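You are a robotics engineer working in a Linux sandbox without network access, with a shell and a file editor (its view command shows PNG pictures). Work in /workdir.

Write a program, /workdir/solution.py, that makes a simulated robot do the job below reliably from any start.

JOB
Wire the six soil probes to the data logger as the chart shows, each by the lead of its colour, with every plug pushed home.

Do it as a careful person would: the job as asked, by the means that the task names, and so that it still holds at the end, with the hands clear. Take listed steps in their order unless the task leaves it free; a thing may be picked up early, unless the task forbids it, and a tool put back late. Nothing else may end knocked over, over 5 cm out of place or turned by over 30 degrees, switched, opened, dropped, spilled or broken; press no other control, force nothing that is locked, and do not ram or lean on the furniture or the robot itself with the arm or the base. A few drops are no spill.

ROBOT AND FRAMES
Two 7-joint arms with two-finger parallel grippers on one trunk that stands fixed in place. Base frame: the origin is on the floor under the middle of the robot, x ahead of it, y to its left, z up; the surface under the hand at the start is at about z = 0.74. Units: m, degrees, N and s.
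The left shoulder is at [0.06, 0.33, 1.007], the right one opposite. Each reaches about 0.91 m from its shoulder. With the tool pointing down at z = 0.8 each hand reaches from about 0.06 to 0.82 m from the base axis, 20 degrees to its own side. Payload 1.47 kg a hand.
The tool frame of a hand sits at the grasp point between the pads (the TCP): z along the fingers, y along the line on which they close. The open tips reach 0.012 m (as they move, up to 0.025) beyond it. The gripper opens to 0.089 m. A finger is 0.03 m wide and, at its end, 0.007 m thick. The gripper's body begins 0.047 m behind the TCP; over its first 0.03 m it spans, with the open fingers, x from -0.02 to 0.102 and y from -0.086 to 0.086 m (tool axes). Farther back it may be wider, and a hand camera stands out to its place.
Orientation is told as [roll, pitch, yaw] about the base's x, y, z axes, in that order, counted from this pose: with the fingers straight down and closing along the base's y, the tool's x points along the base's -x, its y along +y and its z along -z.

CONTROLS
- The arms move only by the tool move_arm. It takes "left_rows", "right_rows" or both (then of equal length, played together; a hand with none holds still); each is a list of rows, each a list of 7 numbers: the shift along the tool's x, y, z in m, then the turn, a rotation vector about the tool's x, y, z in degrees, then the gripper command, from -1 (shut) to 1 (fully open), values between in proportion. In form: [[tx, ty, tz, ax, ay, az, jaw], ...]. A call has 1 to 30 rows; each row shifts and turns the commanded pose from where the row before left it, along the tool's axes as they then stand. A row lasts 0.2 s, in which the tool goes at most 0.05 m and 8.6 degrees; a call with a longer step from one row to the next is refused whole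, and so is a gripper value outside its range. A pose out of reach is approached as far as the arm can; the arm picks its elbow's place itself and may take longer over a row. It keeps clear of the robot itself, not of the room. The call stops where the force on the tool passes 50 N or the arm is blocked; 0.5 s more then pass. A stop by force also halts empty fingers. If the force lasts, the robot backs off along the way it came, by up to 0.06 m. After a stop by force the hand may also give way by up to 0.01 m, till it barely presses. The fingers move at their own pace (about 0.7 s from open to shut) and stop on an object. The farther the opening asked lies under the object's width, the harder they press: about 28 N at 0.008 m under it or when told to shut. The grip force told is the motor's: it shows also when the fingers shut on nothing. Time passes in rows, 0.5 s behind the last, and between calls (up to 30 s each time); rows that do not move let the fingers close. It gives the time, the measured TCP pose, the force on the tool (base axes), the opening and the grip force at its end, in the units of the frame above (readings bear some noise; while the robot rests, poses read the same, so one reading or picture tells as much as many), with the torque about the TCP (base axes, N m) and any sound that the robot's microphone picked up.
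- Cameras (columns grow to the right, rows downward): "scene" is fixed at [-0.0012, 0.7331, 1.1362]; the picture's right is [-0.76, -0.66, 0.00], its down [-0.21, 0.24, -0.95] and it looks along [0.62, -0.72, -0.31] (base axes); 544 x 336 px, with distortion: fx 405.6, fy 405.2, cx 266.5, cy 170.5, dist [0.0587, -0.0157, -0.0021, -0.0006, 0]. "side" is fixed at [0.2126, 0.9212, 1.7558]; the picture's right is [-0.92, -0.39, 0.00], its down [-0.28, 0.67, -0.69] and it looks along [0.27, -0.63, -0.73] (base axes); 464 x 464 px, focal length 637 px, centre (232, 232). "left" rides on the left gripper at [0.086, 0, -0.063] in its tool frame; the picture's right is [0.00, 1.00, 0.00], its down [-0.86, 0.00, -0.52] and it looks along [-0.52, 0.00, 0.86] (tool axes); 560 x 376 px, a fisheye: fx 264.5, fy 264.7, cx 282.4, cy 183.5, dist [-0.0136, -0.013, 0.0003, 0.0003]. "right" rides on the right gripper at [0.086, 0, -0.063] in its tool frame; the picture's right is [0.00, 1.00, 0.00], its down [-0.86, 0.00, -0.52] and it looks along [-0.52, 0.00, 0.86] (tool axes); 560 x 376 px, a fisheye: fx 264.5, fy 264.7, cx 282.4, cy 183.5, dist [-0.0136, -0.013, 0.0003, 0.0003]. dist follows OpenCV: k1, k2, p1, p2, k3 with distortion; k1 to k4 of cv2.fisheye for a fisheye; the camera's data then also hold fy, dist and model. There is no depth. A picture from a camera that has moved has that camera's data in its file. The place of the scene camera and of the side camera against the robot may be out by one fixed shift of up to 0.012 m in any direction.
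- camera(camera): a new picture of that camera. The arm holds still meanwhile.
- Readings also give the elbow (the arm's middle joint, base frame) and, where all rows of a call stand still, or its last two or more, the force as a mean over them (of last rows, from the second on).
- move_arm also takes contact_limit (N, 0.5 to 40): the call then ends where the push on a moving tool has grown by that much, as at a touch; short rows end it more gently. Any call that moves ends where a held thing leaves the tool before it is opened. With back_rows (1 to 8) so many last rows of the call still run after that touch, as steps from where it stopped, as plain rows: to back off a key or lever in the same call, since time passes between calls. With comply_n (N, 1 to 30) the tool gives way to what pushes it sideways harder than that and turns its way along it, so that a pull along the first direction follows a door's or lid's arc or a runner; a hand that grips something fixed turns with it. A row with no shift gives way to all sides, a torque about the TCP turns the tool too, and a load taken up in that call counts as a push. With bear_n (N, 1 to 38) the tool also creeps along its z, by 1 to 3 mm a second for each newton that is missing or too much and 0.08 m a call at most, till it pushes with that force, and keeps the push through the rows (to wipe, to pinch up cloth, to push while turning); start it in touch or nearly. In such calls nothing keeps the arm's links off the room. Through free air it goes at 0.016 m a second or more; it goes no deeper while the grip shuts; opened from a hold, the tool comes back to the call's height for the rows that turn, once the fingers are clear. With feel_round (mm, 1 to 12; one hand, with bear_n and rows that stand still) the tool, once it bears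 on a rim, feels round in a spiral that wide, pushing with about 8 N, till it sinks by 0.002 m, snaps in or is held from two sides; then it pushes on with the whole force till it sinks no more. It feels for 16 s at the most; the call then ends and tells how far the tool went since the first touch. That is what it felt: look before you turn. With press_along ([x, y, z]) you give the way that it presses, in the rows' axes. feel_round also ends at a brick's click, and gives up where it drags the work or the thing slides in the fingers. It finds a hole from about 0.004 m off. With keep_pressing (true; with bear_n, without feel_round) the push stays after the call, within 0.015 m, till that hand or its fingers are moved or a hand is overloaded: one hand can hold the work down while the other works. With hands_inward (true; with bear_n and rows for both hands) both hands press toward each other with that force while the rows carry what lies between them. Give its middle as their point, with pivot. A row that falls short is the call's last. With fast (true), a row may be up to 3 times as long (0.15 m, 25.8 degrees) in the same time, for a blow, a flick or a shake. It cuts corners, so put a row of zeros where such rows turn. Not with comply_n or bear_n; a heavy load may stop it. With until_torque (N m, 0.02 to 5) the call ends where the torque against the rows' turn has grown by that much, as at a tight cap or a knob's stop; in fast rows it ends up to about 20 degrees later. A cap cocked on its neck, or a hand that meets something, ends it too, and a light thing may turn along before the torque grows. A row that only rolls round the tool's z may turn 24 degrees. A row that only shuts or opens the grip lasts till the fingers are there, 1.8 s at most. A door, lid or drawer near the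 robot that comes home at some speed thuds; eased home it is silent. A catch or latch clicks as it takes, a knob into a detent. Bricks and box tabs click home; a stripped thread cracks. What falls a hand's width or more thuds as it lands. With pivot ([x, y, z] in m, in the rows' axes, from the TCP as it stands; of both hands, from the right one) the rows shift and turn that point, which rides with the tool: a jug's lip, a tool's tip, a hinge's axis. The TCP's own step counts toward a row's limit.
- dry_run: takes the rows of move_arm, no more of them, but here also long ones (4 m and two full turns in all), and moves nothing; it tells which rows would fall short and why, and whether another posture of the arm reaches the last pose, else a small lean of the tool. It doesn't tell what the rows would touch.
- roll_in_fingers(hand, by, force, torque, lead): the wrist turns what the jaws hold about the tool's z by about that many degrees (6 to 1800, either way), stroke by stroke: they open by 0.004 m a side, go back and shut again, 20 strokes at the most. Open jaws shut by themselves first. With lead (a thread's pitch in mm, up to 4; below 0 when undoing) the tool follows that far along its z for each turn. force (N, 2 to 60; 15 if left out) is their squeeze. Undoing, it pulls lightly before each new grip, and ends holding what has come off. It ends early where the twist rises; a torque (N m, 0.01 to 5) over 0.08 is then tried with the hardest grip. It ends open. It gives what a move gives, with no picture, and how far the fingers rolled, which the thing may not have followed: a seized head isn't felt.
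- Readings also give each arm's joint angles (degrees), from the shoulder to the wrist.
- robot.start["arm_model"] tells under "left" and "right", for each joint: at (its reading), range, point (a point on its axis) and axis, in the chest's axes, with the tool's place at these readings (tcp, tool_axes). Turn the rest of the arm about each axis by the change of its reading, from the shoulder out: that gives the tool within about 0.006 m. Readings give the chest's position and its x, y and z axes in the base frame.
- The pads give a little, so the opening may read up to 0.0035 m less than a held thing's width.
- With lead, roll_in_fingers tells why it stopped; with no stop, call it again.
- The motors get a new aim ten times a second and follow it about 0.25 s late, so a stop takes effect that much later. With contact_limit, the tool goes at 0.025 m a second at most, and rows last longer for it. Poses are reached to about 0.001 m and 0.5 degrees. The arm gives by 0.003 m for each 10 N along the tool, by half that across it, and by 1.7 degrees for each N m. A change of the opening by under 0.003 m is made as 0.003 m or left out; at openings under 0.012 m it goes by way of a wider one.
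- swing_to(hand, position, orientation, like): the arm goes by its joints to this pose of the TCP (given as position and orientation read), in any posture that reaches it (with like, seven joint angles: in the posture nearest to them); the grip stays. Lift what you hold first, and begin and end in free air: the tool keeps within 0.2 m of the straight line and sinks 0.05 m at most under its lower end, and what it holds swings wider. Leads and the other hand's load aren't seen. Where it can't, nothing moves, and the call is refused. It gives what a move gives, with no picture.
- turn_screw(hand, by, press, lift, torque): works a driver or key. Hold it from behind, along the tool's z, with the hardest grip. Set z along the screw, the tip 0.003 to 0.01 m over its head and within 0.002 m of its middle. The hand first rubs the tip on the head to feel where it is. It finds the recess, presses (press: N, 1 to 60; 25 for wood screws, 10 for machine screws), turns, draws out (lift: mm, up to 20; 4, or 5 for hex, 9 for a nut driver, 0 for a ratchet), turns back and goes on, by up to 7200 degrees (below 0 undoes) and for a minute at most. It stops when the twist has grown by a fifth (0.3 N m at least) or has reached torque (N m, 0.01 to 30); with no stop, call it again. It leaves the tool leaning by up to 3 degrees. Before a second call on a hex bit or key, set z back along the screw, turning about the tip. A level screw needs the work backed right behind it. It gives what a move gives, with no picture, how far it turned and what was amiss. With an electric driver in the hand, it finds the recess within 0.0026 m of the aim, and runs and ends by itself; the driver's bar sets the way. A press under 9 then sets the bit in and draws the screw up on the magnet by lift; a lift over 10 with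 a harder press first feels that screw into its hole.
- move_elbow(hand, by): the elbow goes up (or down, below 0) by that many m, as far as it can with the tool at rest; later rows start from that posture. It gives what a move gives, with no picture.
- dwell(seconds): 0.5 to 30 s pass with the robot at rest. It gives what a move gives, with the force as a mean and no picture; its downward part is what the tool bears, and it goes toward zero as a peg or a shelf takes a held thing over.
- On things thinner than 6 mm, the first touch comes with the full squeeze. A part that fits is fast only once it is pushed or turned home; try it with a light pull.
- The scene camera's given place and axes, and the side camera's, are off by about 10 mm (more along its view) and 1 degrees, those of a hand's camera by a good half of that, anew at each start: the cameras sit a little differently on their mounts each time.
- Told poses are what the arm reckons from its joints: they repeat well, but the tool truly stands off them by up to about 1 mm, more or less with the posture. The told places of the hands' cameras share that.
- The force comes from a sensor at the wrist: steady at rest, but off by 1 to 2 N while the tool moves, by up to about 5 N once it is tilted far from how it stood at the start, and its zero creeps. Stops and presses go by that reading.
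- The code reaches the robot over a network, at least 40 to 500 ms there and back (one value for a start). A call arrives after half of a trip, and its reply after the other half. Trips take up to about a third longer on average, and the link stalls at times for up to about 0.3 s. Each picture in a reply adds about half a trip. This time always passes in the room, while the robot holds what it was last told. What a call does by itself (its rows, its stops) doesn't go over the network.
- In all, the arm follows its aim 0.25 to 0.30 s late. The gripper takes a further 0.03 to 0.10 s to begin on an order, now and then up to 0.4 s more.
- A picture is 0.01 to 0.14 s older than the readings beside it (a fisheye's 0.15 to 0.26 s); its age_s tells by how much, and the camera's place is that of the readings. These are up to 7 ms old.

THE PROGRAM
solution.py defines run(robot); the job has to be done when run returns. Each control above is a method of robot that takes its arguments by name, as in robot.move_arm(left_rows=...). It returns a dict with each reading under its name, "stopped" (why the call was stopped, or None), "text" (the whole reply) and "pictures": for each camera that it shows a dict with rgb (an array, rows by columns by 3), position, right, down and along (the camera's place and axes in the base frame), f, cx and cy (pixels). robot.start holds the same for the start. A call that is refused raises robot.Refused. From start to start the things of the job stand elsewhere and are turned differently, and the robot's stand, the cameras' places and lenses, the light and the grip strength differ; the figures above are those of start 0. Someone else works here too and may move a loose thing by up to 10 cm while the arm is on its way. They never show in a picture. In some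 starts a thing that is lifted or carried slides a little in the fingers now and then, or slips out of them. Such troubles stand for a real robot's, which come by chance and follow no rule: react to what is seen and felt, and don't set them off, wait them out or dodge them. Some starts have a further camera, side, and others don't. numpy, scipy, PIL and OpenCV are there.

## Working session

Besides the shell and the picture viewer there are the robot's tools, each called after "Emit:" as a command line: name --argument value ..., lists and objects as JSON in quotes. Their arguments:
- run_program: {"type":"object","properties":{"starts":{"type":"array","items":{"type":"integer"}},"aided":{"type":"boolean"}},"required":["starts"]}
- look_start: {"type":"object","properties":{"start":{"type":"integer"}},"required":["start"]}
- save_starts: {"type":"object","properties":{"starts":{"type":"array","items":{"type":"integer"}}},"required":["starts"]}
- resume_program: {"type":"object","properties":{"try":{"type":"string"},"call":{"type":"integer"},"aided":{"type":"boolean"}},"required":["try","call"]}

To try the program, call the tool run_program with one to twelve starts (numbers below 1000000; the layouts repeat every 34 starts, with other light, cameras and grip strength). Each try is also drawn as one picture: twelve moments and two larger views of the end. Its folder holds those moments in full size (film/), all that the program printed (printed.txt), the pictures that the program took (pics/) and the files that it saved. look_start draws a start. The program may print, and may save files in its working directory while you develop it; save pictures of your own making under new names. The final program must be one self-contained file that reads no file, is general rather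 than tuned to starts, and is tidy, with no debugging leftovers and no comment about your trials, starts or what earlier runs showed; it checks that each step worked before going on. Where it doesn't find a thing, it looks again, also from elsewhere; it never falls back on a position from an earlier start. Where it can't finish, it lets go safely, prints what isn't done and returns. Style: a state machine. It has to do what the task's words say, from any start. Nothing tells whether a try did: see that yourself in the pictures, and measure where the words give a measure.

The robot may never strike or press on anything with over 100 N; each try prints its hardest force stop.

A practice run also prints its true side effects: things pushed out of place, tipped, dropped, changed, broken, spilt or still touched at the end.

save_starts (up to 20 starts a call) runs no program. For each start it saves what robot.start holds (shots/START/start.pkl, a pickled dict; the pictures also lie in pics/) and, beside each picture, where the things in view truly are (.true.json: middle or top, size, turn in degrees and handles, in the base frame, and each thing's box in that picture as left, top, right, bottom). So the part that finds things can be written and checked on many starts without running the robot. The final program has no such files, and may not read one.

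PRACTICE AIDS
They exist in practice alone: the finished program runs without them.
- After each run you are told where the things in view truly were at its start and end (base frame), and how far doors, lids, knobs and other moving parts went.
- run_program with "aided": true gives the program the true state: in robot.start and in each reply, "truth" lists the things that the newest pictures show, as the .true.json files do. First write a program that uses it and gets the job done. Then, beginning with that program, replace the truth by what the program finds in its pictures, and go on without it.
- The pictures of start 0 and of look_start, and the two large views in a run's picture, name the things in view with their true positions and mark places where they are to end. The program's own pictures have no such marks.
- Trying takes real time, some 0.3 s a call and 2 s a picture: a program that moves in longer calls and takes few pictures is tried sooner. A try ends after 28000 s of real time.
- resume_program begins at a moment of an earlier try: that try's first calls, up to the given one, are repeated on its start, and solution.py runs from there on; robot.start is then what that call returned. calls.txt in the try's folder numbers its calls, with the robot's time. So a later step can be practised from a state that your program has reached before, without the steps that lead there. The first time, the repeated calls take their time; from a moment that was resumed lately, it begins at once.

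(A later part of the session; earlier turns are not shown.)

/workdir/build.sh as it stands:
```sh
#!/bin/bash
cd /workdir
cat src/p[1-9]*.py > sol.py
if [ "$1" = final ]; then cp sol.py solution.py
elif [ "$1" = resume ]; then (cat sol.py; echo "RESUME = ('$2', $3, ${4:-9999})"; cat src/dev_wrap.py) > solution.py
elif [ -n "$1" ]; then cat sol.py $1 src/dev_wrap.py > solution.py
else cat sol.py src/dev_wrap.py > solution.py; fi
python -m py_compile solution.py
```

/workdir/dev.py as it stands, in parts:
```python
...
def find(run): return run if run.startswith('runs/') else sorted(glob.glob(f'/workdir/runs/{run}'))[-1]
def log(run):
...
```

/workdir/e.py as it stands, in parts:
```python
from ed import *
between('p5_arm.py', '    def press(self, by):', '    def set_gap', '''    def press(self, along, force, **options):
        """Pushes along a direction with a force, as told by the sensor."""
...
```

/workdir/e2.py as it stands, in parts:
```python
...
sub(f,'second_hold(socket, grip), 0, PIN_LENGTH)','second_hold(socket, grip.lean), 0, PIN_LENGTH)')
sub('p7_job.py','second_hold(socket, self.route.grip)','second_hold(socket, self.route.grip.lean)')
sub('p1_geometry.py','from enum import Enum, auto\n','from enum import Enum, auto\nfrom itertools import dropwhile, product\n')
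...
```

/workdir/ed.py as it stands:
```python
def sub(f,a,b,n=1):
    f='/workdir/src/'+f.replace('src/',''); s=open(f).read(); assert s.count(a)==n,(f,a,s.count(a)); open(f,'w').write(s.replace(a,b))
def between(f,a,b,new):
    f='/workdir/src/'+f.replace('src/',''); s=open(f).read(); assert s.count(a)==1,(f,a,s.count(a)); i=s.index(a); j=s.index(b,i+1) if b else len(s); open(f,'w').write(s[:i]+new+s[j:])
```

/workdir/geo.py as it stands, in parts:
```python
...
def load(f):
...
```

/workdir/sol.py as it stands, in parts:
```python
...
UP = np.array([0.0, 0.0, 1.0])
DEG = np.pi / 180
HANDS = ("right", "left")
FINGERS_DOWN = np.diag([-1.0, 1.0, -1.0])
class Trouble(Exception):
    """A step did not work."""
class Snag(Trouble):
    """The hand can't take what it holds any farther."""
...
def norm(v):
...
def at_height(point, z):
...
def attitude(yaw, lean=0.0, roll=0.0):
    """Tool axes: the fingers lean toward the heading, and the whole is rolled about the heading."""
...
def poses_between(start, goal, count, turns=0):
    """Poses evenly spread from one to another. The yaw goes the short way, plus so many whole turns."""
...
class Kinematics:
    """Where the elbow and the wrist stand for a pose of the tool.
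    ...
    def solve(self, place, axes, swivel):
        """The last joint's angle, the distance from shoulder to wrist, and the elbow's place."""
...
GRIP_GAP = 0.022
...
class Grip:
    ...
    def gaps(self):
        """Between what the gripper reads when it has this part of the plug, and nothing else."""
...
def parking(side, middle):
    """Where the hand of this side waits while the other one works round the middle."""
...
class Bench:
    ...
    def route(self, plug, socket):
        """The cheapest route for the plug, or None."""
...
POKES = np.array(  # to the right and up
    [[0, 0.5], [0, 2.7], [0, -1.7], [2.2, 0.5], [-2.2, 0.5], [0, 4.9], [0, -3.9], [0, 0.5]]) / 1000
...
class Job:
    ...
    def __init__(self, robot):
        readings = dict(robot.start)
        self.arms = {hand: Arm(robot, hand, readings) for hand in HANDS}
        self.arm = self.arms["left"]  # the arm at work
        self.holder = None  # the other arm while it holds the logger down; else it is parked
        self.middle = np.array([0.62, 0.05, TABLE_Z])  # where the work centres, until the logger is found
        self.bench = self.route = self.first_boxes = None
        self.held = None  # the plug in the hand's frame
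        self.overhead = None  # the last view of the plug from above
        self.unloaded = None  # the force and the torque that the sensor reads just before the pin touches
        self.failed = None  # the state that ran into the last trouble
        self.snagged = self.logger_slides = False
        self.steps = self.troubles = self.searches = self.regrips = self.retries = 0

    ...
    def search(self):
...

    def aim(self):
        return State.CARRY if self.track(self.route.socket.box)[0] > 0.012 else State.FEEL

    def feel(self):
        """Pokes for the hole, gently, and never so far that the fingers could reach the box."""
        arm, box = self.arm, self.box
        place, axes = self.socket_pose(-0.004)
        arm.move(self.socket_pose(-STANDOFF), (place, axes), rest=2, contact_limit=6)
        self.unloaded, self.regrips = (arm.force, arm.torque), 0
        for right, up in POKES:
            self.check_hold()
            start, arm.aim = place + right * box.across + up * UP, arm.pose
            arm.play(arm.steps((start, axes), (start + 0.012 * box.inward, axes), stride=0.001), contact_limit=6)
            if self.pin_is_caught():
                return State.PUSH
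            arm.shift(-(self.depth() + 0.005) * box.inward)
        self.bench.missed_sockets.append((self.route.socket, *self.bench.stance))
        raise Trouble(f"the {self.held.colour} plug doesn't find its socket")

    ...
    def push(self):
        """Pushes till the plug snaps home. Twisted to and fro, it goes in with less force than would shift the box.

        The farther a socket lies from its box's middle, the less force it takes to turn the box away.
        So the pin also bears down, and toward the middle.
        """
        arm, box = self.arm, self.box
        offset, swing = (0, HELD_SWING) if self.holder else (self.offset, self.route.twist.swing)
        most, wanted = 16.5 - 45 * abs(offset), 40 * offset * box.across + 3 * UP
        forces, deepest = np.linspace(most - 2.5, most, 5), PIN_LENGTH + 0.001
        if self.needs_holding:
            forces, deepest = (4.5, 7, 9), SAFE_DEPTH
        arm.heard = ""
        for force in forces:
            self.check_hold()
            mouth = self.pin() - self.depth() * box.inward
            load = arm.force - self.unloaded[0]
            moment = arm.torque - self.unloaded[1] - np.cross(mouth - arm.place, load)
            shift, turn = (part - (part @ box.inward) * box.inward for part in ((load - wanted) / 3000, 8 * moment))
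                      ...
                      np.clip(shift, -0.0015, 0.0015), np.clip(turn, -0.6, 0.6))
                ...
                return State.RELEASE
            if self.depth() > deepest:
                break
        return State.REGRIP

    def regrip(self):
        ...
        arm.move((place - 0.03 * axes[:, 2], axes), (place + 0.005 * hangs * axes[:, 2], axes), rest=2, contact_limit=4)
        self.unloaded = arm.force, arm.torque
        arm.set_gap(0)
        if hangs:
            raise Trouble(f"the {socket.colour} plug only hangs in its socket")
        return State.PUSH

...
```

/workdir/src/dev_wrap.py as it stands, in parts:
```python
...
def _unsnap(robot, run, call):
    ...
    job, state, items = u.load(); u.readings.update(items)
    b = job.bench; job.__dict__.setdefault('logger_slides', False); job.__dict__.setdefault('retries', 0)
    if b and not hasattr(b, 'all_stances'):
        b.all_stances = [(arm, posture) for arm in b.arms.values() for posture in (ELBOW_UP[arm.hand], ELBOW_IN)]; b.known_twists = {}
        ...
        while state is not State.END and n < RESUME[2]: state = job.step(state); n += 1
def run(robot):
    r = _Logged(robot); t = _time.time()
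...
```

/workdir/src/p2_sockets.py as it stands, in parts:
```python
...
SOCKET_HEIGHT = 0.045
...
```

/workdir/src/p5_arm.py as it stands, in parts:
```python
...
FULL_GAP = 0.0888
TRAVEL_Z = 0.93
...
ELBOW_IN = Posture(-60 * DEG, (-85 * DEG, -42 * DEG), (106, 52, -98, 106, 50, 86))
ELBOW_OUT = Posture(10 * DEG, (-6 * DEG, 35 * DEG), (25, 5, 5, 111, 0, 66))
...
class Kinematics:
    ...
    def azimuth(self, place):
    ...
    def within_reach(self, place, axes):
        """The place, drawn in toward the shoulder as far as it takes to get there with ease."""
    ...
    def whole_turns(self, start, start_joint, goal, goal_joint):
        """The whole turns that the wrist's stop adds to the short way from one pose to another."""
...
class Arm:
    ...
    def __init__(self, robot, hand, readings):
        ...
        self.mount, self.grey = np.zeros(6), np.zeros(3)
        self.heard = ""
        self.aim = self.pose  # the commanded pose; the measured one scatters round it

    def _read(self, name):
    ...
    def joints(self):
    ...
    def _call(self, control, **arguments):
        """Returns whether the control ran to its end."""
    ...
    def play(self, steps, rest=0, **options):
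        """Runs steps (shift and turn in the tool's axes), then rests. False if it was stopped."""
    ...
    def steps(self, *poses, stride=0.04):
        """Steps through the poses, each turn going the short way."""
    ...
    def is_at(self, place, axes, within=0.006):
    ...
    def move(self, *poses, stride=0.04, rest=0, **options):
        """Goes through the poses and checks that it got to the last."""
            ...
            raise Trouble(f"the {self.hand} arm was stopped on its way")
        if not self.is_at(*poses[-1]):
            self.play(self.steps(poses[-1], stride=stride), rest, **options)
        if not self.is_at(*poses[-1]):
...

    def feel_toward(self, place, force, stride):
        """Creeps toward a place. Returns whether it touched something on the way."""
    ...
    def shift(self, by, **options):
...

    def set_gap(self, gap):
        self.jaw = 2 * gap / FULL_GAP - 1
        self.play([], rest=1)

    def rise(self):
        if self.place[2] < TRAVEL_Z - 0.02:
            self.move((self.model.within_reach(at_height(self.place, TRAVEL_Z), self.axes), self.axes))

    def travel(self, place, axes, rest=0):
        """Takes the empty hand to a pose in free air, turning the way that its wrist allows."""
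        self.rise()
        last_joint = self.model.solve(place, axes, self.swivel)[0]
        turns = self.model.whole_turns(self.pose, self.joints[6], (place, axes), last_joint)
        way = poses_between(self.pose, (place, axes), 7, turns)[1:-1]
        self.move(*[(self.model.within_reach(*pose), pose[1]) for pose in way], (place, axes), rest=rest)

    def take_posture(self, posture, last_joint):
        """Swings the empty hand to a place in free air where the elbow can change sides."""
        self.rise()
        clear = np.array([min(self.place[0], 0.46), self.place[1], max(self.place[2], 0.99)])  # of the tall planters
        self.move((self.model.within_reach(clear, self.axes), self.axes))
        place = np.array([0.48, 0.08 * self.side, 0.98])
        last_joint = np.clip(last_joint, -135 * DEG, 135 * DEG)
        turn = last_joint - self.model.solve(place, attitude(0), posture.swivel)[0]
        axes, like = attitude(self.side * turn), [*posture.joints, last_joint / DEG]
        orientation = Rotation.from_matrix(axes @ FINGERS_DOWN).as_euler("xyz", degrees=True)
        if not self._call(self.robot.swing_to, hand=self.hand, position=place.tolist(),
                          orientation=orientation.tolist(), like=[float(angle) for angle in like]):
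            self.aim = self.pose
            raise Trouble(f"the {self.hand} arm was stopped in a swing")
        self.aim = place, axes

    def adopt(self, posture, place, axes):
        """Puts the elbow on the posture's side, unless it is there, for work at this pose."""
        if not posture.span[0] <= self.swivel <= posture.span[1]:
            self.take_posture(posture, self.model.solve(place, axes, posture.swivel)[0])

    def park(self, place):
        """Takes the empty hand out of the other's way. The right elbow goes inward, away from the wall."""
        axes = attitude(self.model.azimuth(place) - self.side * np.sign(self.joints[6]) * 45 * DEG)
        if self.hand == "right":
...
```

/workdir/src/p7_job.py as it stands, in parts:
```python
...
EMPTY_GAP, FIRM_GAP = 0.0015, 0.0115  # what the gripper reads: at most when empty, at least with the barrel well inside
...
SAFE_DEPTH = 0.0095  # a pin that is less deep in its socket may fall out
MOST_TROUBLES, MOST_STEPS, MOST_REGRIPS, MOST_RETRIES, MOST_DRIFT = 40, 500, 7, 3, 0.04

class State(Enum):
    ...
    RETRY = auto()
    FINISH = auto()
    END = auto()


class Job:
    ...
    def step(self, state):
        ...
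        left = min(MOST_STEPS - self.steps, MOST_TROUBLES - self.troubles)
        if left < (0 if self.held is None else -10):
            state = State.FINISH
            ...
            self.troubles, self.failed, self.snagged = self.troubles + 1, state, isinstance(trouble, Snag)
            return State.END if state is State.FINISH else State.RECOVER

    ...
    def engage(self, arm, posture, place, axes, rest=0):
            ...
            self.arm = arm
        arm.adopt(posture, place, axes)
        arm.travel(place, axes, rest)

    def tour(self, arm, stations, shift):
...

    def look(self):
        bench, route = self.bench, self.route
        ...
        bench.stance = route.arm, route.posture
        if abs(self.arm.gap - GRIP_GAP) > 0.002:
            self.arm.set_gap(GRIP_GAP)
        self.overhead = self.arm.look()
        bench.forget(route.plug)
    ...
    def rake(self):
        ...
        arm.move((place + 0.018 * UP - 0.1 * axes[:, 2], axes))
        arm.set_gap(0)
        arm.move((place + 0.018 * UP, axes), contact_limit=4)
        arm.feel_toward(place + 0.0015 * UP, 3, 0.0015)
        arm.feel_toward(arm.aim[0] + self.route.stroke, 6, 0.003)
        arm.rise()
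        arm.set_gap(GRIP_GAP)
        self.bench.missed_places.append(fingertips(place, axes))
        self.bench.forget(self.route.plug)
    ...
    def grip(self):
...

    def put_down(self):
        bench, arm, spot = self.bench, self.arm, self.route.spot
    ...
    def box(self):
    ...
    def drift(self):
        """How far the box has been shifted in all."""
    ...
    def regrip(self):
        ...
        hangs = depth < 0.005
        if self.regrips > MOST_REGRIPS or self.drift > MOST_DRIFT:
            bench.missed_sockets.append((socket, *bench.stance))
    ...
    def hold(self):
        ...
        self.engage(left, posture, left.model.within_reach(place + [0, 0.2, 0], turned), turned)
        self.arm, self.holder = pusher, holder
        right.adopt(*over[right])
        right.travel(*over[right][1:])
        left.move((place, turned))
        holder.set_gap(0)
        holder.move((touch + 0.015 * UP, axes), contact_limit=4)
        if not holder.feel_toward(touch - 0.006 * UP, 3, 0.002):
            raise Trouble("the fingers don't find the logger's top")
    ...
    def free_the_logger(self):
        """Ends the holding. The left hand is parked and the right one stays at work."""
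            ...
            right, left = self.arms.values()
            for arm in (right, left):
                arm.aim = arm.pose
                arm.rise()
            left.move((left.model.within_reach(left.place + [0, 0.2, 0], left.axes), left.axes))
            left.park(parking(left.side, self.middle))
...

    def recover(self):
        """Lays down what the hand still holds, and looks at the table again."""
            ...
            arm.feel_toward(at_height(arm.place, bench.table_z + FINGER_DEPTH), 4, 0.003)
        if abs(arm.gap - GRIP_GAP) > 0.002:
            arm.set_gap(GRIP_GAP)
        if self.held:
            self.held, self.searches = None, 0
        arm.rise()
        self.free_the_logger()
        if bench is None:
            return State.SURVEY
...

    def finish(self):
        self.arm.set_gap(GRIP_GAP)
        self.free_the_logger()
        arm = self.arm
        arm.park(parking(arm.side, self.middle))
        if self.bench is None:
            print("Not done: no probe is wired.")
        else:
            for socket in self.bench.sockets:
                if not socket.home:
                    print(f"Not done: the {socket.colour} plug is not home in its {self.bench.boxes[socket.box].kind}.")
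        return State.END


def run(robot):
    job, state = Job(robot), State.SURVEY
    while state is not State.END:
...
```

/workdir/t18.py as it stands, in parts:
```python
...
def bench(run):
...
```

```bash
cd /workdir && cat > t_sw.py <<'EOF'
from dev import *
import sys
def swv(m,r,h):
    pl=np.array(r[h+'_position']); ax=Rotation.from_euler('xyz',r[h+'_orientation'],degrees=True).as_matrix()@FINGERS_DOWN; el=np.array(r[h+'_elbow'])
    return min(range(-130,90,5),key=lambda s:norm(m.solve(pl,ax,s*DEG)[2]-el))
for run,ns,h in (('074_start51',range(77,82),'right'),('074_start48',range(200,225),'right'),('074_start54',range(262,280),'right'),('074_start62',range(94,125),'right')):
    L=pickle.load(open(find(run)+'/log.pkl','rb')); m=Kinematics(L[0][2],h)
    print(run,[(n,L[n][0][:2],swv(m,L[n][2],h),np.round(L[n][2][h+'_position'],2).tolist(),int(L[n][2][h+'_joint angles'][6])) for n in ns if L[n][0]!='camera' and (h+'_rows' in L[n][1] or L[n][1].get('hand')==h)][:9])
EOF
python t_sw.py
```

```text
074_start51 [(79, 'mo', -95, [0.41, -0.13, 0.94], 42), (80, 'mo', -95, [0.42, -0.12, 0.93], 57), (81, 'mo', -95, [0.42, -0.12, 0.93], 57)]
074_start48 [(203, 'mo', -125, [0.35, -0.1, 0.93], 86), (204, 'mo', -125, [0.35, -0.1, 0.93], 86), (205, 'mo', -125, [0.35, -0.1, 0.93], 86), (207, 'mo', -130, [0.35, -0.11, 0.9], 90), (208, 'mo', -130, [0.35, -0.11, 0.9], 90), (209, 'mo', -125, [0.35, -0.11, 0.93], 88), (211, 'mo', -120, [0.35, -0.11, 0.99], 87), (212, 'sw', -55, [0.48, -0.08, 0.98], 67), (213, 'mo', -65, [0.59, -0.12, 0.93], 65)]
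074_start54 [(269, 'mo', -120, [0.35, -0.15, 0.93], 78), (270, 'mo', -120, [0.35, -0.15, 0.93], 78), (272, 'mo', -125, [0.34, -0.16, 0.87], 77), (273, 'mo', -125, [0.34, -0.16, 0.87], 77), (274, 'mo', -125, [0.34, -0.16, 0.87], 77), (275, 'mo', -120, [0.34, -0.16, 0.93], 74), (277, 'mo', -115, [0.34, -0.16, 0.99], 74), (278, 'sw', -60, [0.48, -0.08, 0.98], 125), (279, 'mo', -75, [0.54, 0.17, 0.93], 118)]
074_start62 [(95, 'mo', -100, [0.35, -0.06, 0.93], 66), (96, 'mo', -100, [0.35, -0.06, 0.93], 66), (97, 'mo', -100, [0.35, -0.06, 0.93], 66), (99, 'mo', -95, [0.35, -0.06, 0.9], 65), (100, 'mo', -95, [0.35, -0.06, 0.9], 65), (101, 'mo', -95, [0.35, -0.06, 0.93], 65), (103, 'mo', -95, [0.35, -0.06, 0.99], 65), (104, 'sw', -55, [0.48, -0.08, 0.98], 87), (105, 'mo', -60, [0.34, -0.03, 0.93], 85)]
```

```bash
cd /workdir && cat > t_sw.py <<'EOF'
from dev import *
import sys,re
def swv(m,r,h):
    pl=np.array(r[h+'_position']); ax=Rotation.from_euler('xyz',r[h+'_orientation'],degrees=True).as_matrix()@FINGERS_DOWN; el=np.array(r[h+'_elbow'])
    f=lambda s:norm(m.solve(pl,ax,s*DEG)[2]-el); s=min(range(-130,90,20),key=f); return min(range(s-10,s+11,5),key=f)
for d in sorted(sum((glob.glob(f'/workdir/runs/{a}*') for a in sys.argv[1:]),[])):
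    L=pickle.load(open(d+'/log.pkl','rb')); M={h:Kinematics(L[0][2],h) for h in HANDS}
    y=float(re.search(r'== PLAN \[.*?\] \[(\S+) +(\S+)',open(d+'/out.txt').read()).group(2))
    R=[(n,r) for n,(a,k,r) in enumerate(L) if isinstance(r,dict) and 'left_elbow' in r]
    w=min((r['right_elbow'][1]-(y-0.61),n) for n,r in R); e=min((norm(np.array(r['right_elbow'])-r['left_elbow']),n) for n,r in R)
    sw={h:[(swv(M[h],r,h),n) for n,r in R[::3] if h+'_rows' in L[n][1]] for h in HANDS}
    print(d[-11:],'wall %.2f #%d'%w,'elbows %.2f #%d'%e,{h[0]:(min(v),max(v)) for h,v in sw.items()}, 'press' if any('hardest press' in r['text'] or 'leant' in r['text'] for n,r in R) else '')
EOF
python t_sw.py 074 069
```

```text
/069_start1 wall 0.21 #0 elbows 0.16 #197 {'r': ((-80, 79), (20, 257)), 'l': ((-70, 208), (65, 283))} 
069_start12 wall 0.21 #16 elbows 0.17 #186 {'r': ((-90, 101), (25, 14)), 'l': ((-65, 61), (65, 166))} 
069_start13 wall 0.21 #2 elbows 0.21 #141 {'r': ((-90, 113), (-20, 14)), 'l': ((-65, 64), (35, 462))} 
069_start17 wall 0.15 #0 elbows 0.17 #136 {'r': ((-90, 326), (-20, 20)), 'l': ((-70, 316), (35, 808))} 
069_start18 wall 0.20 #0 elbows 0.21 #114 {'r': ((-100, 98), (0, 14)), 'l': ((-70, 212), (60, 547))} 
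069_start19 wall 0.21 #0 elbows 0.18 #108 {'r': ((-100, 79), (10, 14)), 'l': ((-65, 64), (25, 571))} 
069_start21 wall 0.13 #586 elbows 0.22 #59 {'r': ((-100, 101), (20, 586)), 'l': ((-65, 64), (50, 509))} 
069_start22 wall 0.18 #0 elbows 0.20 #88 {'r': ((-70, 78), (-15, 14)), 'l': ((-70, 405), (25, 503))} 
069_start23 wall 0.15 #0 elbows 0.17 #163 {'r': ((-100, 82), (-20, 548)), 'l': ((-65, 64), (55, 332))} 
069_start24 wall 0.25 #0 elbows 0.15 #92 {'r': ((-105, 44), (-20, 465)), 'l': ((-70, 573), (30, 41))} 
/069_start4 wall 0.21 #2 elbows 0.18 #297 {'r': ((-95, 109), (-20, 14)), 'l': ((-75, 512), (60, 166))} 
/069_start7 wall 0.17 #0 elbows 0.17 #140 {'r': ((-95, 78), (20, 643)), 'l': ((-70, 369), (30, 563))} 
074_start34 wall 0.22 #0 elbows 0.20 #115 {'r': ((-90, 81), (-20, 14)), 'l': ((-65, 64), (25, 413))} 
074_start41 wall 0.16 #0 elbows 0.21 #210 {'r': ((-95, 97), (25, 14)), 'l': ((-70, 432), (30, 629))} 
074_start43 wall 0.14 #706 elbows 0.16 #94 {'r': ((-90, 230), (-10, 408)), 'l': ((-65, 64), (70, 438))} 
074_start48 wall 0.15 #1 elbows 0.21 #153 {'r': ((-130, 207), (5, 14)), 'l': ((-65, 61), (25, 588))} 
074_start49 wall 0.15 #0 elbows 0.20 #297 {'r': ((-95, 64), (-5, 532)), 'l': ((-70, 287), (35, 199))} 
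074_start50 wall 0.24 #0 elbows 0.15 #89 {'r': ((-100, 44), (-20, 14)), 'l': ((-80, 199), (20, 587))} 
074_start51 wall 0.16 #1 elbows 0.20 #79 {'r': ((-95, 81), (-20, 20)), 'l': ((-65, 64), (0, 39))} 
074_start54 wall 0.16 #0 elbows 0.19 #343 {'r': ((-125, 273), (15, 194)), 'l': ((-65, 44), (70, 197))} 
074_start58 wall 0.25 #0 elbows 0.16 #87 {'r': ((-105, 44), (-20, 14)), 'l': ((-65, 102), (30, 41))} 
074_start60 wall 0.16 #0 elbows 0.17 #284 {'r': ((-95, 98), (-15, 433)), 'l': ((-75, 288), (50, 575))} 
074_start61 wall 0.19 #0 elbows 0.17 #125 {'r': ((-70, 110), (-10, 565)), 'l': ((-70, 192), (70, 263))} 
074_start62 wall 0.17 #0 elbows 0.21 #502 {'r': ((-100, 97), (15, 20)), 'l': ((-65, 64), (20, 277))} 
```

```bash
cd /workdir && sed -n 1,60p src/p2_sockets.py
```

```text
# ---------------------------------------------------------------- the logger and the planters

TABLE_Z = 0.74
SOCKET_HEIGHT = 0.045
LABEL_HEIGHT = 0.022  # over the socket
FACE_STEP = 0.0005
LOGGER = 1  # the boxes are listed from left to right


@dataclass
class Box:
    """The logger or a planter: its socket row's middle, and the yaw of the way into the sockets."""
    kind: str
    middle: np.ndarray
    yaw: float
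    labels: list = field(default_factory=list)

    SHAPES = {  # sockets, their pitch, and the width, depth and height
        "logger": (6, 0.045, 0.285, 0.11, 0.088),
        "planter": (3, 0.070, 0.200, 0.11, 0.114),
    }

    @property
    def inward(self):
        return heading(self.yaw)

    @property
    def across(self):
        return heading(self.yaw - np.pi / 2)

    @property
    def sockets(self):
        count, pitch = self.SHAPES[self.kind][:2]
        return self.middle + np.outer((np.arange(count) - (count - 1) / 2) * pitch, self.across)

    @property
    def marks(self):
        """The sockets, then their labels."""
        return np.vstack([self.sockets, self.sockets + LABEL_HEIGHT * UP])

    def moved(self, change):
        return replace(self, middle=self.middle + change[:3], yaw=self.yaw + change[3])

    def face(self, centre, half):
        """A square grid of points on the face."""
        span = np.arange(-round(half / FACE_STEP), round(half / FACE_STEP) + 1) * FACE_STEP
        return grid(centre, self.across, -UP, span, span)

    def distance(self, points):
        """How far the points are from the box; below zero inside it."""
        size = np.array(self.SHAPES[self.kind][2:])
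        centre = self.middle + self.inward * size[1] / 2 + UP * (size[2] / 2 - SOCKET_HEIGHT)
        beyond = np.abs((points - centre) @ np.column_stack([self.across, self.inward, UP])) - size / 2
        return norm(np.maximum(beyond, 0)) + np.minimum(beyond.max(-1), 0)


def likeness(image, model):
    match = cv2.matchTemplate(image.astype(np.float32), model.astype(np.float32), cv2.TM_CCOEFF_NORMED)
    return np.pad(np.nan_to_num(match), len(model) // 2)
```

```bash
cd /workdir && cat > e1.py <<'EOF'
from ed import *
f='p2_sockets.py'
sub(f,'''    @property
    def sockets(self):
        count''','''    @property
    def centre(self):
        depth, height = self.SHAPES[self.kind][3:]
        return self.middle + depth / 2 * self.inward + (height / 2 - SOCKET_HEIGHT) * UP

    @property
    def sockets(self):
        count''')
sub(f,'''        size = np.array(self.SHAPES[self.kind][2:])
        centre = self.middle + self.inward * size[1] / 2 + UP * (size[2] / 2 - SOCKET_HEIGHT)
        beyond = np.abs((points - centre) @ np.column_stack([self.across, self.inward, UP])) - size / 2
''','''        size = np.array(self.SHAPES[self.kind][2:])
        beyond = np.abs((points - self.centre) @ np.column_stack([self.across, self.inward, UP])) - size / 2
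''')
f='p5_arm.py'
sub(f,'''        self.heard = ""
''','''        self.heard = ""
        self.free_force = np.zeros(3)  # what the sensor last read in free air
''')
sub(f,'''    @property
    def torque(self):''','''    @property
    def tug(self):
        """The force with which something draws the hand aside or down."""
        return np.minimum(self.force - self.free_force, [np.inf, np.inf, 0])

    @property
    def torque(self):''')
between(f,"    def set_gap(self, gap):","    def look(self):",'''    def set_gap(self, gap):
        """Returns whether the fingers got there, or to a thing between them, with no stop."""
        jaw, self.jaw = self.jaw, 2 * gap / FULL_GAP - 1
        return (jaw == self.jaw and abs(self.gap - gap) < 0.002) or self.play([], rest=1)

    def rise(self, spread=FULL_GAP):
        """Lifts the empty hand gently, as a lead may hang on a finger. Spread fingers let it drop."""
        for gap in (0.05, 0.065, 0.065) if self.place[2] < TRAVEL_Z - 0.02 else ():
            top = self.model.within_reach(at_height(self.place, TRAVEL_Z), self.axes)
            if norm(self.tug) < 2 and not self.feel_toward(top, 3, 0.006) and norm(self.tug) < 2:
                self.set_gap(spread)
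                return
            self.feel_toward(self.place + 0.015 * self.tug / max(norm(self.tug), 2) - [0.01, 0, 0], 3, 0.004)
            self.set_gap(gap)
        if self.place[2] < TRAVEL_Z - 0.02:
            self.free_force = self.force
            raise Trouble(f"something holds the {self.hand} hand down")

    def travel(self, place, axes, rest=0):
        """Takes the empty hand to a pose in free air, turning the way that its wrist allows."""
        self.rise()
        last_joint = self.model.solve(place, axes, self.swivel)[0]
        turns = self.model.whole_turns(self.pose, self.joints[6], (place, axes), last_joint)
        way = poses_between(self.pose, (place, axes), 7, turns)[1:-1]
        self.move(*[(self.model.within_reach(*pose), pose[1]) for pose in way], (place, axes), rest=rest)
        self.free_force = self.force

    def take_posture(self, posture, last_joint):
        """Swings the empty hand to a place in free air where the elbow can change sides."""
        self.rise()
        clear = np.array([min(self.place[0], 0.46), self.place[1], max(self.place[2], 0.99)])  # of the tall planters
        self.play(self.steps((self.model.within_reach(clear, self.axes), self.axes)))
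        place = np.array([0.48, 0.08 * self.side, 0.98])
        last_joint = np.clip(last_joint, -135 * DEG, 135 * DEG)
        turn = last_joint - self.model.solve(place, attitude(0), posture.swivel)[0]
        axes, like = attitude(self.side * turn), [*posture.joints, last_joint / DEG]
        orientation = Rotation.from_matrix(axes @ FINGERS_DOWN).as_euler("xyz", degrees=True)
        if not self._call(self.robot.swing_to, hand=self.hand, position=place.tolist(),
                          orientation=orientation.tolist(), like=[float(angle) for angle in like]):
            self.aim = self.pose
            raise Trouble(f"the {self.hand} arm was stopped in a swing")
        self.aim = place, axes

    def go(self, posture, place, axes, rest=0):
        """Takes the empty hand to a pose, with the elbow on the posture's side. In a long turn the elbow may stray."""
        for first in (True, False):
            if not posture.span[0] <= self.swivel <= posture.span[1] or self.jammed:
                self.take_posture(posture, self.model.solve(place, axes, posture.swivel)[0])
            elif not first:
                break
            self.travel(place, axes, rest)

    def park(self, place):
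        """Takes the empty hand out of the other's way. The right elbow goes inward, away from the wall."""
        axes = attitude(self.model.azimuth(place) - self.side * np.sign(self.joints[6]) * 45 * DEG)
        self.go(ELBOW_IN if self.hand == "right" else ELBOW_OUT, place, axes)

''')
sub(f,'''        if not self.is_at(*poses[-1]):
            raise Trouble(f"the {self.hand} arm fell short''','''        self.jammed = not self.is_at(*poses[-1])
        if self.jammed:
            raise Trouble(f"the {self.hand} arm fell short''')
sub(f,'''        self.heard = ""
''','''        self.heard, self.jammed = "", False
''')
f='p7_job.py'
sub(f,'''        arm.adopt(posture, place, axes)
        arm.travel(place, axes, rest)
''','''        arm.go(posture, place, axes, rest)
''')
sub(f,'''        if abs(self.arm.gap - GRIP_GAP) > 0.002:
            self.arm.set_gap(GRIP_GAP)
        self.overhead''','''        self.arm.set_gap(GRIP_GAP)
        self.overhead''')
sub(f,'''        arm.rise()
        arm.set_gap(GRIP_GAP)
        self.bench.missed''','''        arm.rise()
        self.bench.missed''')
between(f,"        arm.set_gap(0)\n        if arm.gap > most:","    def put_down(self):",'''        closed = arm.set_gap(0)
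        if closed and arm.gap > most:  # a lead that lies beside the plug may be caught too
            arm.set_gap(GRIP_GAP)
            arm.move((place + 0.0045 * UP, axes))
            closed = arm.set_gap(0)
        return closed and least < arm.gap < most

    def check_hold(self):
        if self.arm.gap < (self.route.grip.gaps[0] if self.route.spot is None else EMPTY_GAP):
            raise Trouble(f"the {self.held.colour} plug has slipped out of the fingers")

    def haul(self, poses):
        """Carries the plug so slowly that a lead which draws taut stops the hand before it shifts a box."""
        arm, passed = self.arm, [self.arm.pose]
        for pose in poses:
            for _ in range(3):
                arrived = arm.play(arm.steps(pose, stride=0.003), contact_limit=4) and arm.is_at(*pose)
                self.check_hold()
                if arrived or norm(arm.tug) > 2.2:
                    break
            if not arrived or norm(arm.tug) > 3.5:
                arm.move(*passed[:-3:-1], stride=0.004, contact_limit=10)
                raise Snag(f"the hand with the {self.held.colour} plug is held back")
            passed.append(pose)

''')
between(f,"    @property\n    def drift(self):","    @property\n    def needs_holding",'''    @property
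    def box_is_astray(self):
        """Whether the box has been shifted or turned as far as it may be."""
        first = self.first_boxes[self.route.socket.box]
        return norm(self.box.centre - first.centre) > 0.04 or abs(self.box.yaw - first.yaw) > 22 * DEG

''')
sub(f,"self.drift > MOST_DRIFT","self.box_is_astray")
sub(f,", MOST_RETRIES, MOST_DRIFT = 40, 500, 7, 3, 0.04",", MOST_RETRIES = 40, 500, 7, 3")
sub(f,'''        self.arm, self.holder = pusher, holder
        right.adopt(*over[right])
        right.travel(*over[right][1:])
        left.move((place, turned))
        holder.set_gap(0)
''','''        self.arm, self.holder = pusher, holder
        left.set_gap(GRIP_GAP)
        right.go(*over[right])
        right.set_gap(GRIP_GAP)
        left.move((place, turned))
        holder.set_gap(0)
''')
sub(f,'''            for arm in (right, left):
                arm.aim = arm.pose
                arm.rise()
''','''            self.holder.aim = self.holder.pose
            self.holder.shift(0.02 * UP)
            for arm in (right, left):
                arm.rise(spread=GRIP_GAP)
''')
sub(f,'''        if abs(arm.gap - GRIP_GAP) > 0.002:
            arm.set_gap(GRIP_GAP)
        if self.held:
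            self.held, self.searches = None, 0
        arm.rise()
        self.free_the_logger()
''','''        self.let_go()
''')
sub(f,'''    def recover(self):''','''    def let_go(self):
        """Opens the fingers and takes the hands up into free air."""
        if self.arm.jaw == -1:
            self.arm.set_gap(GRIP_GAP)
        if self.held:
            self.held, self.searches = None, 0
        self.free_the_logger()
        self.arm.rise()

    def recover(self):''')
between(f,"    def finish(self):","def run(robot):",'''    def finish(self):
        self.let_go()
        self.arm.park(parking(self.arm.side, self.middle))
        return State.REPORT

    def report(self):
        if self.bench is None:
            print("Not done: no probe is wired.")
        else:
            for socket in self.bench.sockets:
                if not socket.home:
                    print(f"Not done: the {socket.colour} plug is not home in its {self.bench.boxes[socket.box].kind}.")
        return State.END


''')
sub(f,"    FINISH = auto()\n","    FINISH = auto()\n    REPORT = auto()\n")
sub(f,"        if left < (0 if self.held is None else -10):","        if left < (0 if self.held is None else -10) and state is not State.REPORT:")
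sub(f,"return State.END if state is State.FINISH else State.RECOVER","return State.REPORT if state is State.FINISH else State.RECOVER")
f='dev_wrap.py'
sub(f,"    if b and not hasattr","    for a in job.arms.values(): a.__dict__.setdefault('jammed', False); a.__dict__.setdefault('free_force', np.zeros(3))\n    if b and not hasattr")
EOF
python e1.py && ./build.sh && python sl.py 074_start54 | cut -c1-260; python sl.py 074_start41 | cut -c1-260; python sl.py 074_start60 | cut -c1-260
```

```text
boxes [(0.577, 0.282, -3.0), (0.588, -0.001, 0.6), (0.591, -0.266, -1.8)]
45 red 0.319,0.136,-75 c0.09 >0.0 l-60 (7,0,9,0) d4.9(4.7|1) 10.7 SNAP 14.5
83 white 0.552,-0.179,94 c0.22 >2.1 r-25 (0,-20,-5,0) relay
108 white 0.444,-0.182,106 c0.02 >2.1 r-60 (7,0,9,0) d6.9(4.3|-1) SNAP 13.9
138 purple 0.476,-0.113,95 c0.01 >2.2 r-60 (7,0,9,0) d5.1(5.4|1) 10.1 SNAP 13.7
172 green 0.552,0.026,-68 c0.21 >0.2 r-60 (0,20,18,0) relay
200 green 0.490,-0.039,-70 c0.02 >0.2 l-60 (7,0,9,0) d2.9(2.4|2) 2.0 2.2 2.5 2.9 3.1 REGRIP @None @None !231 REGRIP: the green plug has fallen off its socket
235 yellow 0.398,0.021,-116 c0.01 >0.1 l-60 (7,0,9,0) d1.8(0.2|-0) d5.7(3.9|2) 11.6 SNAP 15.9
271 blue 0.350,-0.137,72 c0.03 >2.0 r-60 (7,0,9,0) r7/12 !274 GRIP: the right arm fell short of its goal
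280 green 0.553,0.217,87 c0.26 >0.2 r-60 RAKE
289 blue 0.387,-0.148,72 c0.03 >2.0 r-60 (7,0,9,0) r7/12 d4.7(3.4|1) 9.9 10.8 11.5 13.2 SNAP 16.0
326 red 0.357,0.152,-84 c0.06 >1.1 l-60 (7,0,9,0) r-14/12 d5.8(3.0|3) 11.6 SNAP 15.6
357 green 0.497,0.015,-71 c0.02 >0.2 l-60 (7,0,9,0) d6.0(3.6|4) 11.4 SNAP 15.6
398 purple 0.513,-0.113,91 c0.01 >1.4 l10 (3,0,9,0) d5.4(4.5|2) 11.1 SNAP 15.4
433 yellow 0.433,0.041,-96 c0.06 >1.0 r-25 (12,0,9,0) d4.5(3.1|1) 9.5 10.8 12.3 13.9 SNAP 18.4
475 blue 0.346,-0.115,57 c0.06 >1.2 l10 (3,0,9,0) d5.2(4.3|6) SNAP 14.1
505 green 0.529,0.226,44 c0.26 >1.3 l10 RAKE
516 white 0.508,-0.180,89 c0.20 >1.5 l10 (0,0,-16,0) relay
539 white 0.420,-0.109,90 c0.02 >1.5 l10 (12,0,9,0) d6.0(5.2|2) 11.1 11.6 12.3 13.0 14.1 REGRIP @-5.1 10.3 10.9 SNAP 15.0 SEARCH
584 green 0.481,0.231,56 c0.28 >1.3 l10 (3,0,9,0) !595 GRIP: the hand with the green plug is held back
601 green 0.490,0.233,54 c0.37 >1.3 l10 (0,0,-32,0) relay !608 GRIP: the fingers don't get the green plug alone
612 green 0.489,0.233,54 c0.51 >1.3 l10 (0,0,-32,0) relay !628 PUT_DOWN: the hand with the green plug is held back
634 green 0.512,0.233,49 c0.36 >1.3 l10 (0,-7,-5,0) relay
659 green 0.438,0.361,87 c0.01 >1.3 l10 (3,0,9,0) d4.8(-0.2|1) d6.0(5.2|-1) 11.6 12.3 12.9 13.3 14.2 REGRIP @-4.1 SNAP 15.7 BOX1 +2 +0 +0.0 INSPECT @-0.1 @1.6 @0.2 @1.0 @0.7 @1.6 @0.1 @0.6 @1.0 @0.2 @-0.9 @-0.2 FINISH
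boxes [(0.662, 0.283, 12.3), (0.652, 0.009, 0.4), (0.689, -0.27, -7.1)]
47 red 0.448,0.150,-87 c0.02 >0.0 l-60 (7,0,9,0) d-1.8(0.3|0) d-1.9(-0.1|-0) d2.2(2.9|1) 5.0 5.6 5.9 6.4 6.7 REGRIP @-7.3 8.1 9.0 10.4 SNAP 13.1 BOX0 +2 -0 -0.5
99 white 0.501,-0.078,100 c0.03 >2.1 r-60 (7,0,9,0) d0.7(0.8|1) d5.9(3.2|1) 9.1 12.1 SNAP 14.5
134 purple 0.639,-0.109,80 c0.26 >2.2 r-60 RAKE
145 purple 0.587,-0.109,84 c0.23 >2.2 r-60 (0,0,51,0) relay
169 purple 0.510,-0.125,85 c0.19 >2.2 r-60 (7,0,9,-4) d3.2(3.3|1) 8.4 9.1 10.3 SNAP 13.6
202 green 0.626,0.022,-94 c0.26 >0.2 r-60 RAKE
214 green 0.581,0.019,-92 c0.28 >0.2 l-60 (7,0,9,-6) r-14/12 !220 GRIP: the fingers don't get the green plug alone
225 blue 0.422,-0.104,107 c0.12 >2.0 r-60 (12,0,9,0) r7/12 d2.9(3.7|1) SLIP 8.4 !249 PUSH: the blue plug has slipped out of the fingers REGRIP @None @None !252 REGRIP: the blue plug has fallen off its socket
256 blue 0.665,-0.169,28 c0.12 >2.0 r-60 (12,0,9,0) r7/12 d4.9(4.1|1) 10.3 13.0 SNAP 14.8
289 yellow 0.537,0.020,-121 c0.19 >0.1 r-60 (0,0,-5,-2) relay
319 green 0.581,0.019,-93 c0.23 >0.2 l-60 (0,0,51,0) relay
341 green 0.555,-0.050,-109 c0.03 >0.2 l-60 (7,0,9,0) r-14/12 d4.7(5.8|1) 9.8 10.8 12.6 SNAP 14.7
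374 yellow 0.498,0.003,-122 c0.19 >0.1 l-60 (7,0,9,2) !382 GRIP: the fingers don't get the yellow plug alone
390 yellow 0.509,-0.029,-122 c0.20 >0.1 l-60 (0,0,-16,0) relay
413 yellow 0.535,-0.076,-122 c0.03 >0.1 l-60 (7,0,9,0) d-2.2(0.0|-0) d-2.4(-0.2|0) d1.4(3.5|1) 5.1 6.1 6.8 7.5 8.2 REGRIP @-2.9 SNAP 15.3
462 red 0.483,0.156,-84 c0.04 >1.1 r-25 (12,0,9,0) d5.8(5.0|-4) 10.3 12.0 13.4 SNAP 17.3
499 yellow 0.513,0.042,-118 c0.05 >1.0 l-60 (7,0,9,0) r-7/12 d6.1(2.7|3) 10.8 11.7 13.5 SNAP 16.1 BOX1 +1 +1 -0.4
535 green 0.540,0.010,-99 c0.06 >1.3 r-25 (7,0,9,0) r-14/12 d4.7(2.6|2) SNAP 13.6
570 blue 0.458,-0.096,106 c0.01 >1.2 l10 (3,0,9,0) d5.0(3.9|-2) 9.2 SNAP 12.9
603 purple 0.498,-0.185,99 c0.03 >1.4 l10 (3,0,9,0) r-7/12 d5.0(3.5|1) 8.3 SNAP 13.0
638 white 0.537,-0.143,90 c0.20 >1.5 r-25 (0,0,32,0) relay
664 white 0.581,-0.194,89 c0.04 >1.5 r-60 (3,0,9,0) r14/12 d5.8(2.8|-2) 9.9 10.4 10.8 12.3 SNAP 14.8 INSPECT @0.1 @0.6 @0.9 @1.2 @0.8 @0.3 @0.8 @0.9 @1.5 @-0.0 @1.3 @0.5 FINISH
boxes [(0.554, 0.373, 3.0), (0.597, 0.103, 2.7), (0.61, -0.167, 0.9)]
47 red 0.334,0.214,-99 c0.01 >0.0 l-60 (7,0,9,0) d2.6(3.2|1) 8.2 SNAP 11.1
81 purple 0.482,-0.044,101 c0.02 >2.2 r-60 (7,0,9,0) d3.8(4.7|2) 9.2 9.8 SNAP 14.0
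114 yellow 0.426,0.250,-97 c0.01 >0.1 l-60 (7,0,9,0) d4.1(5.3|0) SNAP 11.2
145 white 0.412,0.039,96 c0.11 >2.1 r-60 (7,0,9,0) d5.7(3.2|1) 11.6 SNAP 14.0
176 blue 0.337,-0.020,98 c0.27 >2.0 r-60 (0,0,69,0) relay
201 blue 0.383,0.019,92 c0.02 >2.0 l10 (7,0,9,0) d4.4(3.8|2) 8.5 9.9 SNAP 14.5
234 green 0.533,0.150,-125 c0.22 >0.2 l10 (0,20,-5,0) relay
259 green 0.477,0.115,-126 c0.01 >0.2 l-60 (7,0,9,0) !266 GRIP: the fingers don't get the green plug alone
270 red 0.373,0.246,-78 c0.03 >1.1 l-60 (7,0,9,0) d4.7(3.2|-2) 8.9 SNAP 12.9
301 green 0.483,0.126,-129 c0.24 >0.2 l-60 (7,0,9,-2) !307 GRIP: the fingers don't get the green plug alone
313 green 0.495,0.154,-131 c0.48 >0.2 l-60 (7,7,9,2) !321 GRIP: the fingers don't get the green plug alone
326 green 0.483,0.129,-135 c0.26 >0.2 l-60 (0,0,-32,0) relay
349 green 0.438,0.129,-157 c0.09 >0.2 l-60 (7,0,9,0) d3.4(5.2|1) 8.3 9.1 SNAP 12.9
381 green 0.481,0.110,-129 c0.23 >1.3 l-60 (0,0,-16,0) relay
407 green 0.477,0.044,-129 c0.04 >1.3 r-25 (7,0,9,0) r-7/12 d4.8(4.0|2) SNAP 13.8
442 blue 0.355,-0.009,118 c0.02 >1.2 l10 (3,0,9,0) d4.1(3.4|5) SNAP 12.6
472 purple 0.521,-0.045,94 c0.09 >1.4 l10 (3,0,9,0) d5.0(4.7|1) 9.8 SNAP 14.2 BOX1 +1 +1 +0.0
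510 yellow 0.473,0.273,-88 c0.15 >1.0 l-60 (0,0,9,0) relay
535 yellow 0.439,0.204,-21 c0.03 >1.0 l10 (12,0,9,0) r20/12 d5.3(2.9|-2) 7.9 8.6 9.2 SNAP 14.2
568 white 0.503,0.016,93 c0.17 >1.5 l10 (12,0,9,0) !574 GRIP: the fingers don't get the white plug alone
580 white 0.507,0.018,95 c0.23 >1.5 l10 (0,0,-32,0) relay
603 white 0.419,0.046,117 c0.10 >1.5 l10 (12,0,9,0) SLIP !618 CARRY: the white plug has slipped out of the fingers
623 white 0.539,0.021,60 c0.10 >1.5 l10 (12,0,9,0) !631 GRIP: the fingers don't get the white plug alone
636 white 0.564,0.017,52 c0.23 >1.5 l10 (0,0,51,0) relay
658 white 0.510,0.046,73 c0.02 >1.5 l10 (12,0,9,0) d4.3(6.2|1) 9.5 10.3 SNAP 13.4 INSPECT @-1.3 @0.8 @0.5 @0.7 @1.0 @0.7 @-0.6 @0.8 @1.1 @0.4 @0.2 @1.3 FINISH
```

```bash
cd /workdir && cat > e1.py <<'EOF'
from ed import *
f='p7_job.py'
sub(f,'''    def aim(self):
''','''    def aim(self):
        self.pokes, self.regrips = list(POKES), 0
''')
sub(f,'''        self.unloaded, self.regrips = (arm.force, arm.torque), 0
        for right, up in POKES:
            self.check_hold()
''','''        self.unloaded = arm.force, arm.torque
        while self.pokes:
            self.check_hold()
            right, up = self.pokes.pop(0)
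''')
sub(f,'''        arm.heard = ""
        for force in forces:
''','''        arm.heard, least = "", self.depth() + 0.001
        for force in forces:
''')
sub(f,'''            if self.depth() > deepest:
''','''            if self.regrips == 0 and self.depth() < min(least, 0.006):
                return State.FEEL
            if self.depth() > deepest:
''')
sub(f,'''        self.failed = None  #''','''        self.pokes = []  # the places round the socket that are still to be tried
        self.failed = None  #''')
f='dev_wrap.py'
sub(f,"job.__dict__.setdefault('retries', 0)","job.__dict__.setdefault('retries', 0); job.__dict__.setdefault('pokes', list(POKES))")
EOF
python e1.py && ./build.sh && cat > t_names.py <<'EOF'
import ast,builtins,sys
src=open('sol.py').read(); t=ast.parse(src)
defined=set(dir(builtins))
for n in ast.walk(t):
    if isinstance(n,(ast.FunctionDef,ast.ClassDef)): defined.add(n.name)
    elif isinstance(n,ast.Name) and isinstance(n.ctx,ast.Store): defined.add(n.id)
    elif isinstance(n,ast.arg): defined.add(n.arg)
    elif isinstance(n,ast.alias): defined.add((n.asname or n.name).split('.')[0])
    elif isinstance(n,ast.ExceptHandler) and n.name: defined.add(n.name)
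used={n.id for n in ast.walk(t) if isinstance(n,ast.Name) and isinstance(n.ctx,ast.Load)}
attrs={n.attr for n in ast.walk(t) if isinstance(n,ast.Attribute) and isinstance(n.ctx,ast.Load)}
stored={n.attr for n in ast.walk(t) if isinstance(n,ast.Attribute) and isinstance(n.ctx,ast.Store)}
print('undefined',used-defined)
import numpy,cv2,scipy.spatial.transform as T
known=defined|stored|set(dir(numpy))|set(dir(cv2))|set(dir(numpy.ndarray))|set(dir(T.Rotation))|set(dir(str))|set(dir(list))|set(dir(dict))
print('unknown attrs',attrs-known)
states={n.targets[0].id.lower() for c in t.body if isinstance(c,ast.ClassDef) and c.name=='State' for n in c.body if isinstance(n,ast.Assign)}
top={n.name for n in ast.walk(t) if isinstance(n,(ast.FunctionDef,ast.ClassDef))}|{x.id for n in t.body if isinstance(n,ast.Assign) for x in ast.walk(n.targets[0]) if isinstance(x,ast.Name)}|{(a.asname or a.name) for n in t.body if isinstance(n,(ast.Import,ast.ImportFrom)) for a in n.names}|stored
print('unused',top-used-attrs-states-{'run','__init__'})
print('long',[i+1 for i,l in enumerate(src.split('\n')) if len(l)>124])
EOF
python t_names.py
```

```text
undefined set()
unknown attrs {'Refused', 'swing_to', 'camera', 'move_arm'}
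unused set()
long []
```

```bash
cd /workdir && python - <<'EOF'
from ed import *
sub('p7_job.py','''min(least, 0.006):
''','''min(least, 0.006):  # the pin has only caught on the socket's rim
                arm.shift(-0.008 * box.inward)
''')
EOF
./build.sh
```

```text
(no output)
```

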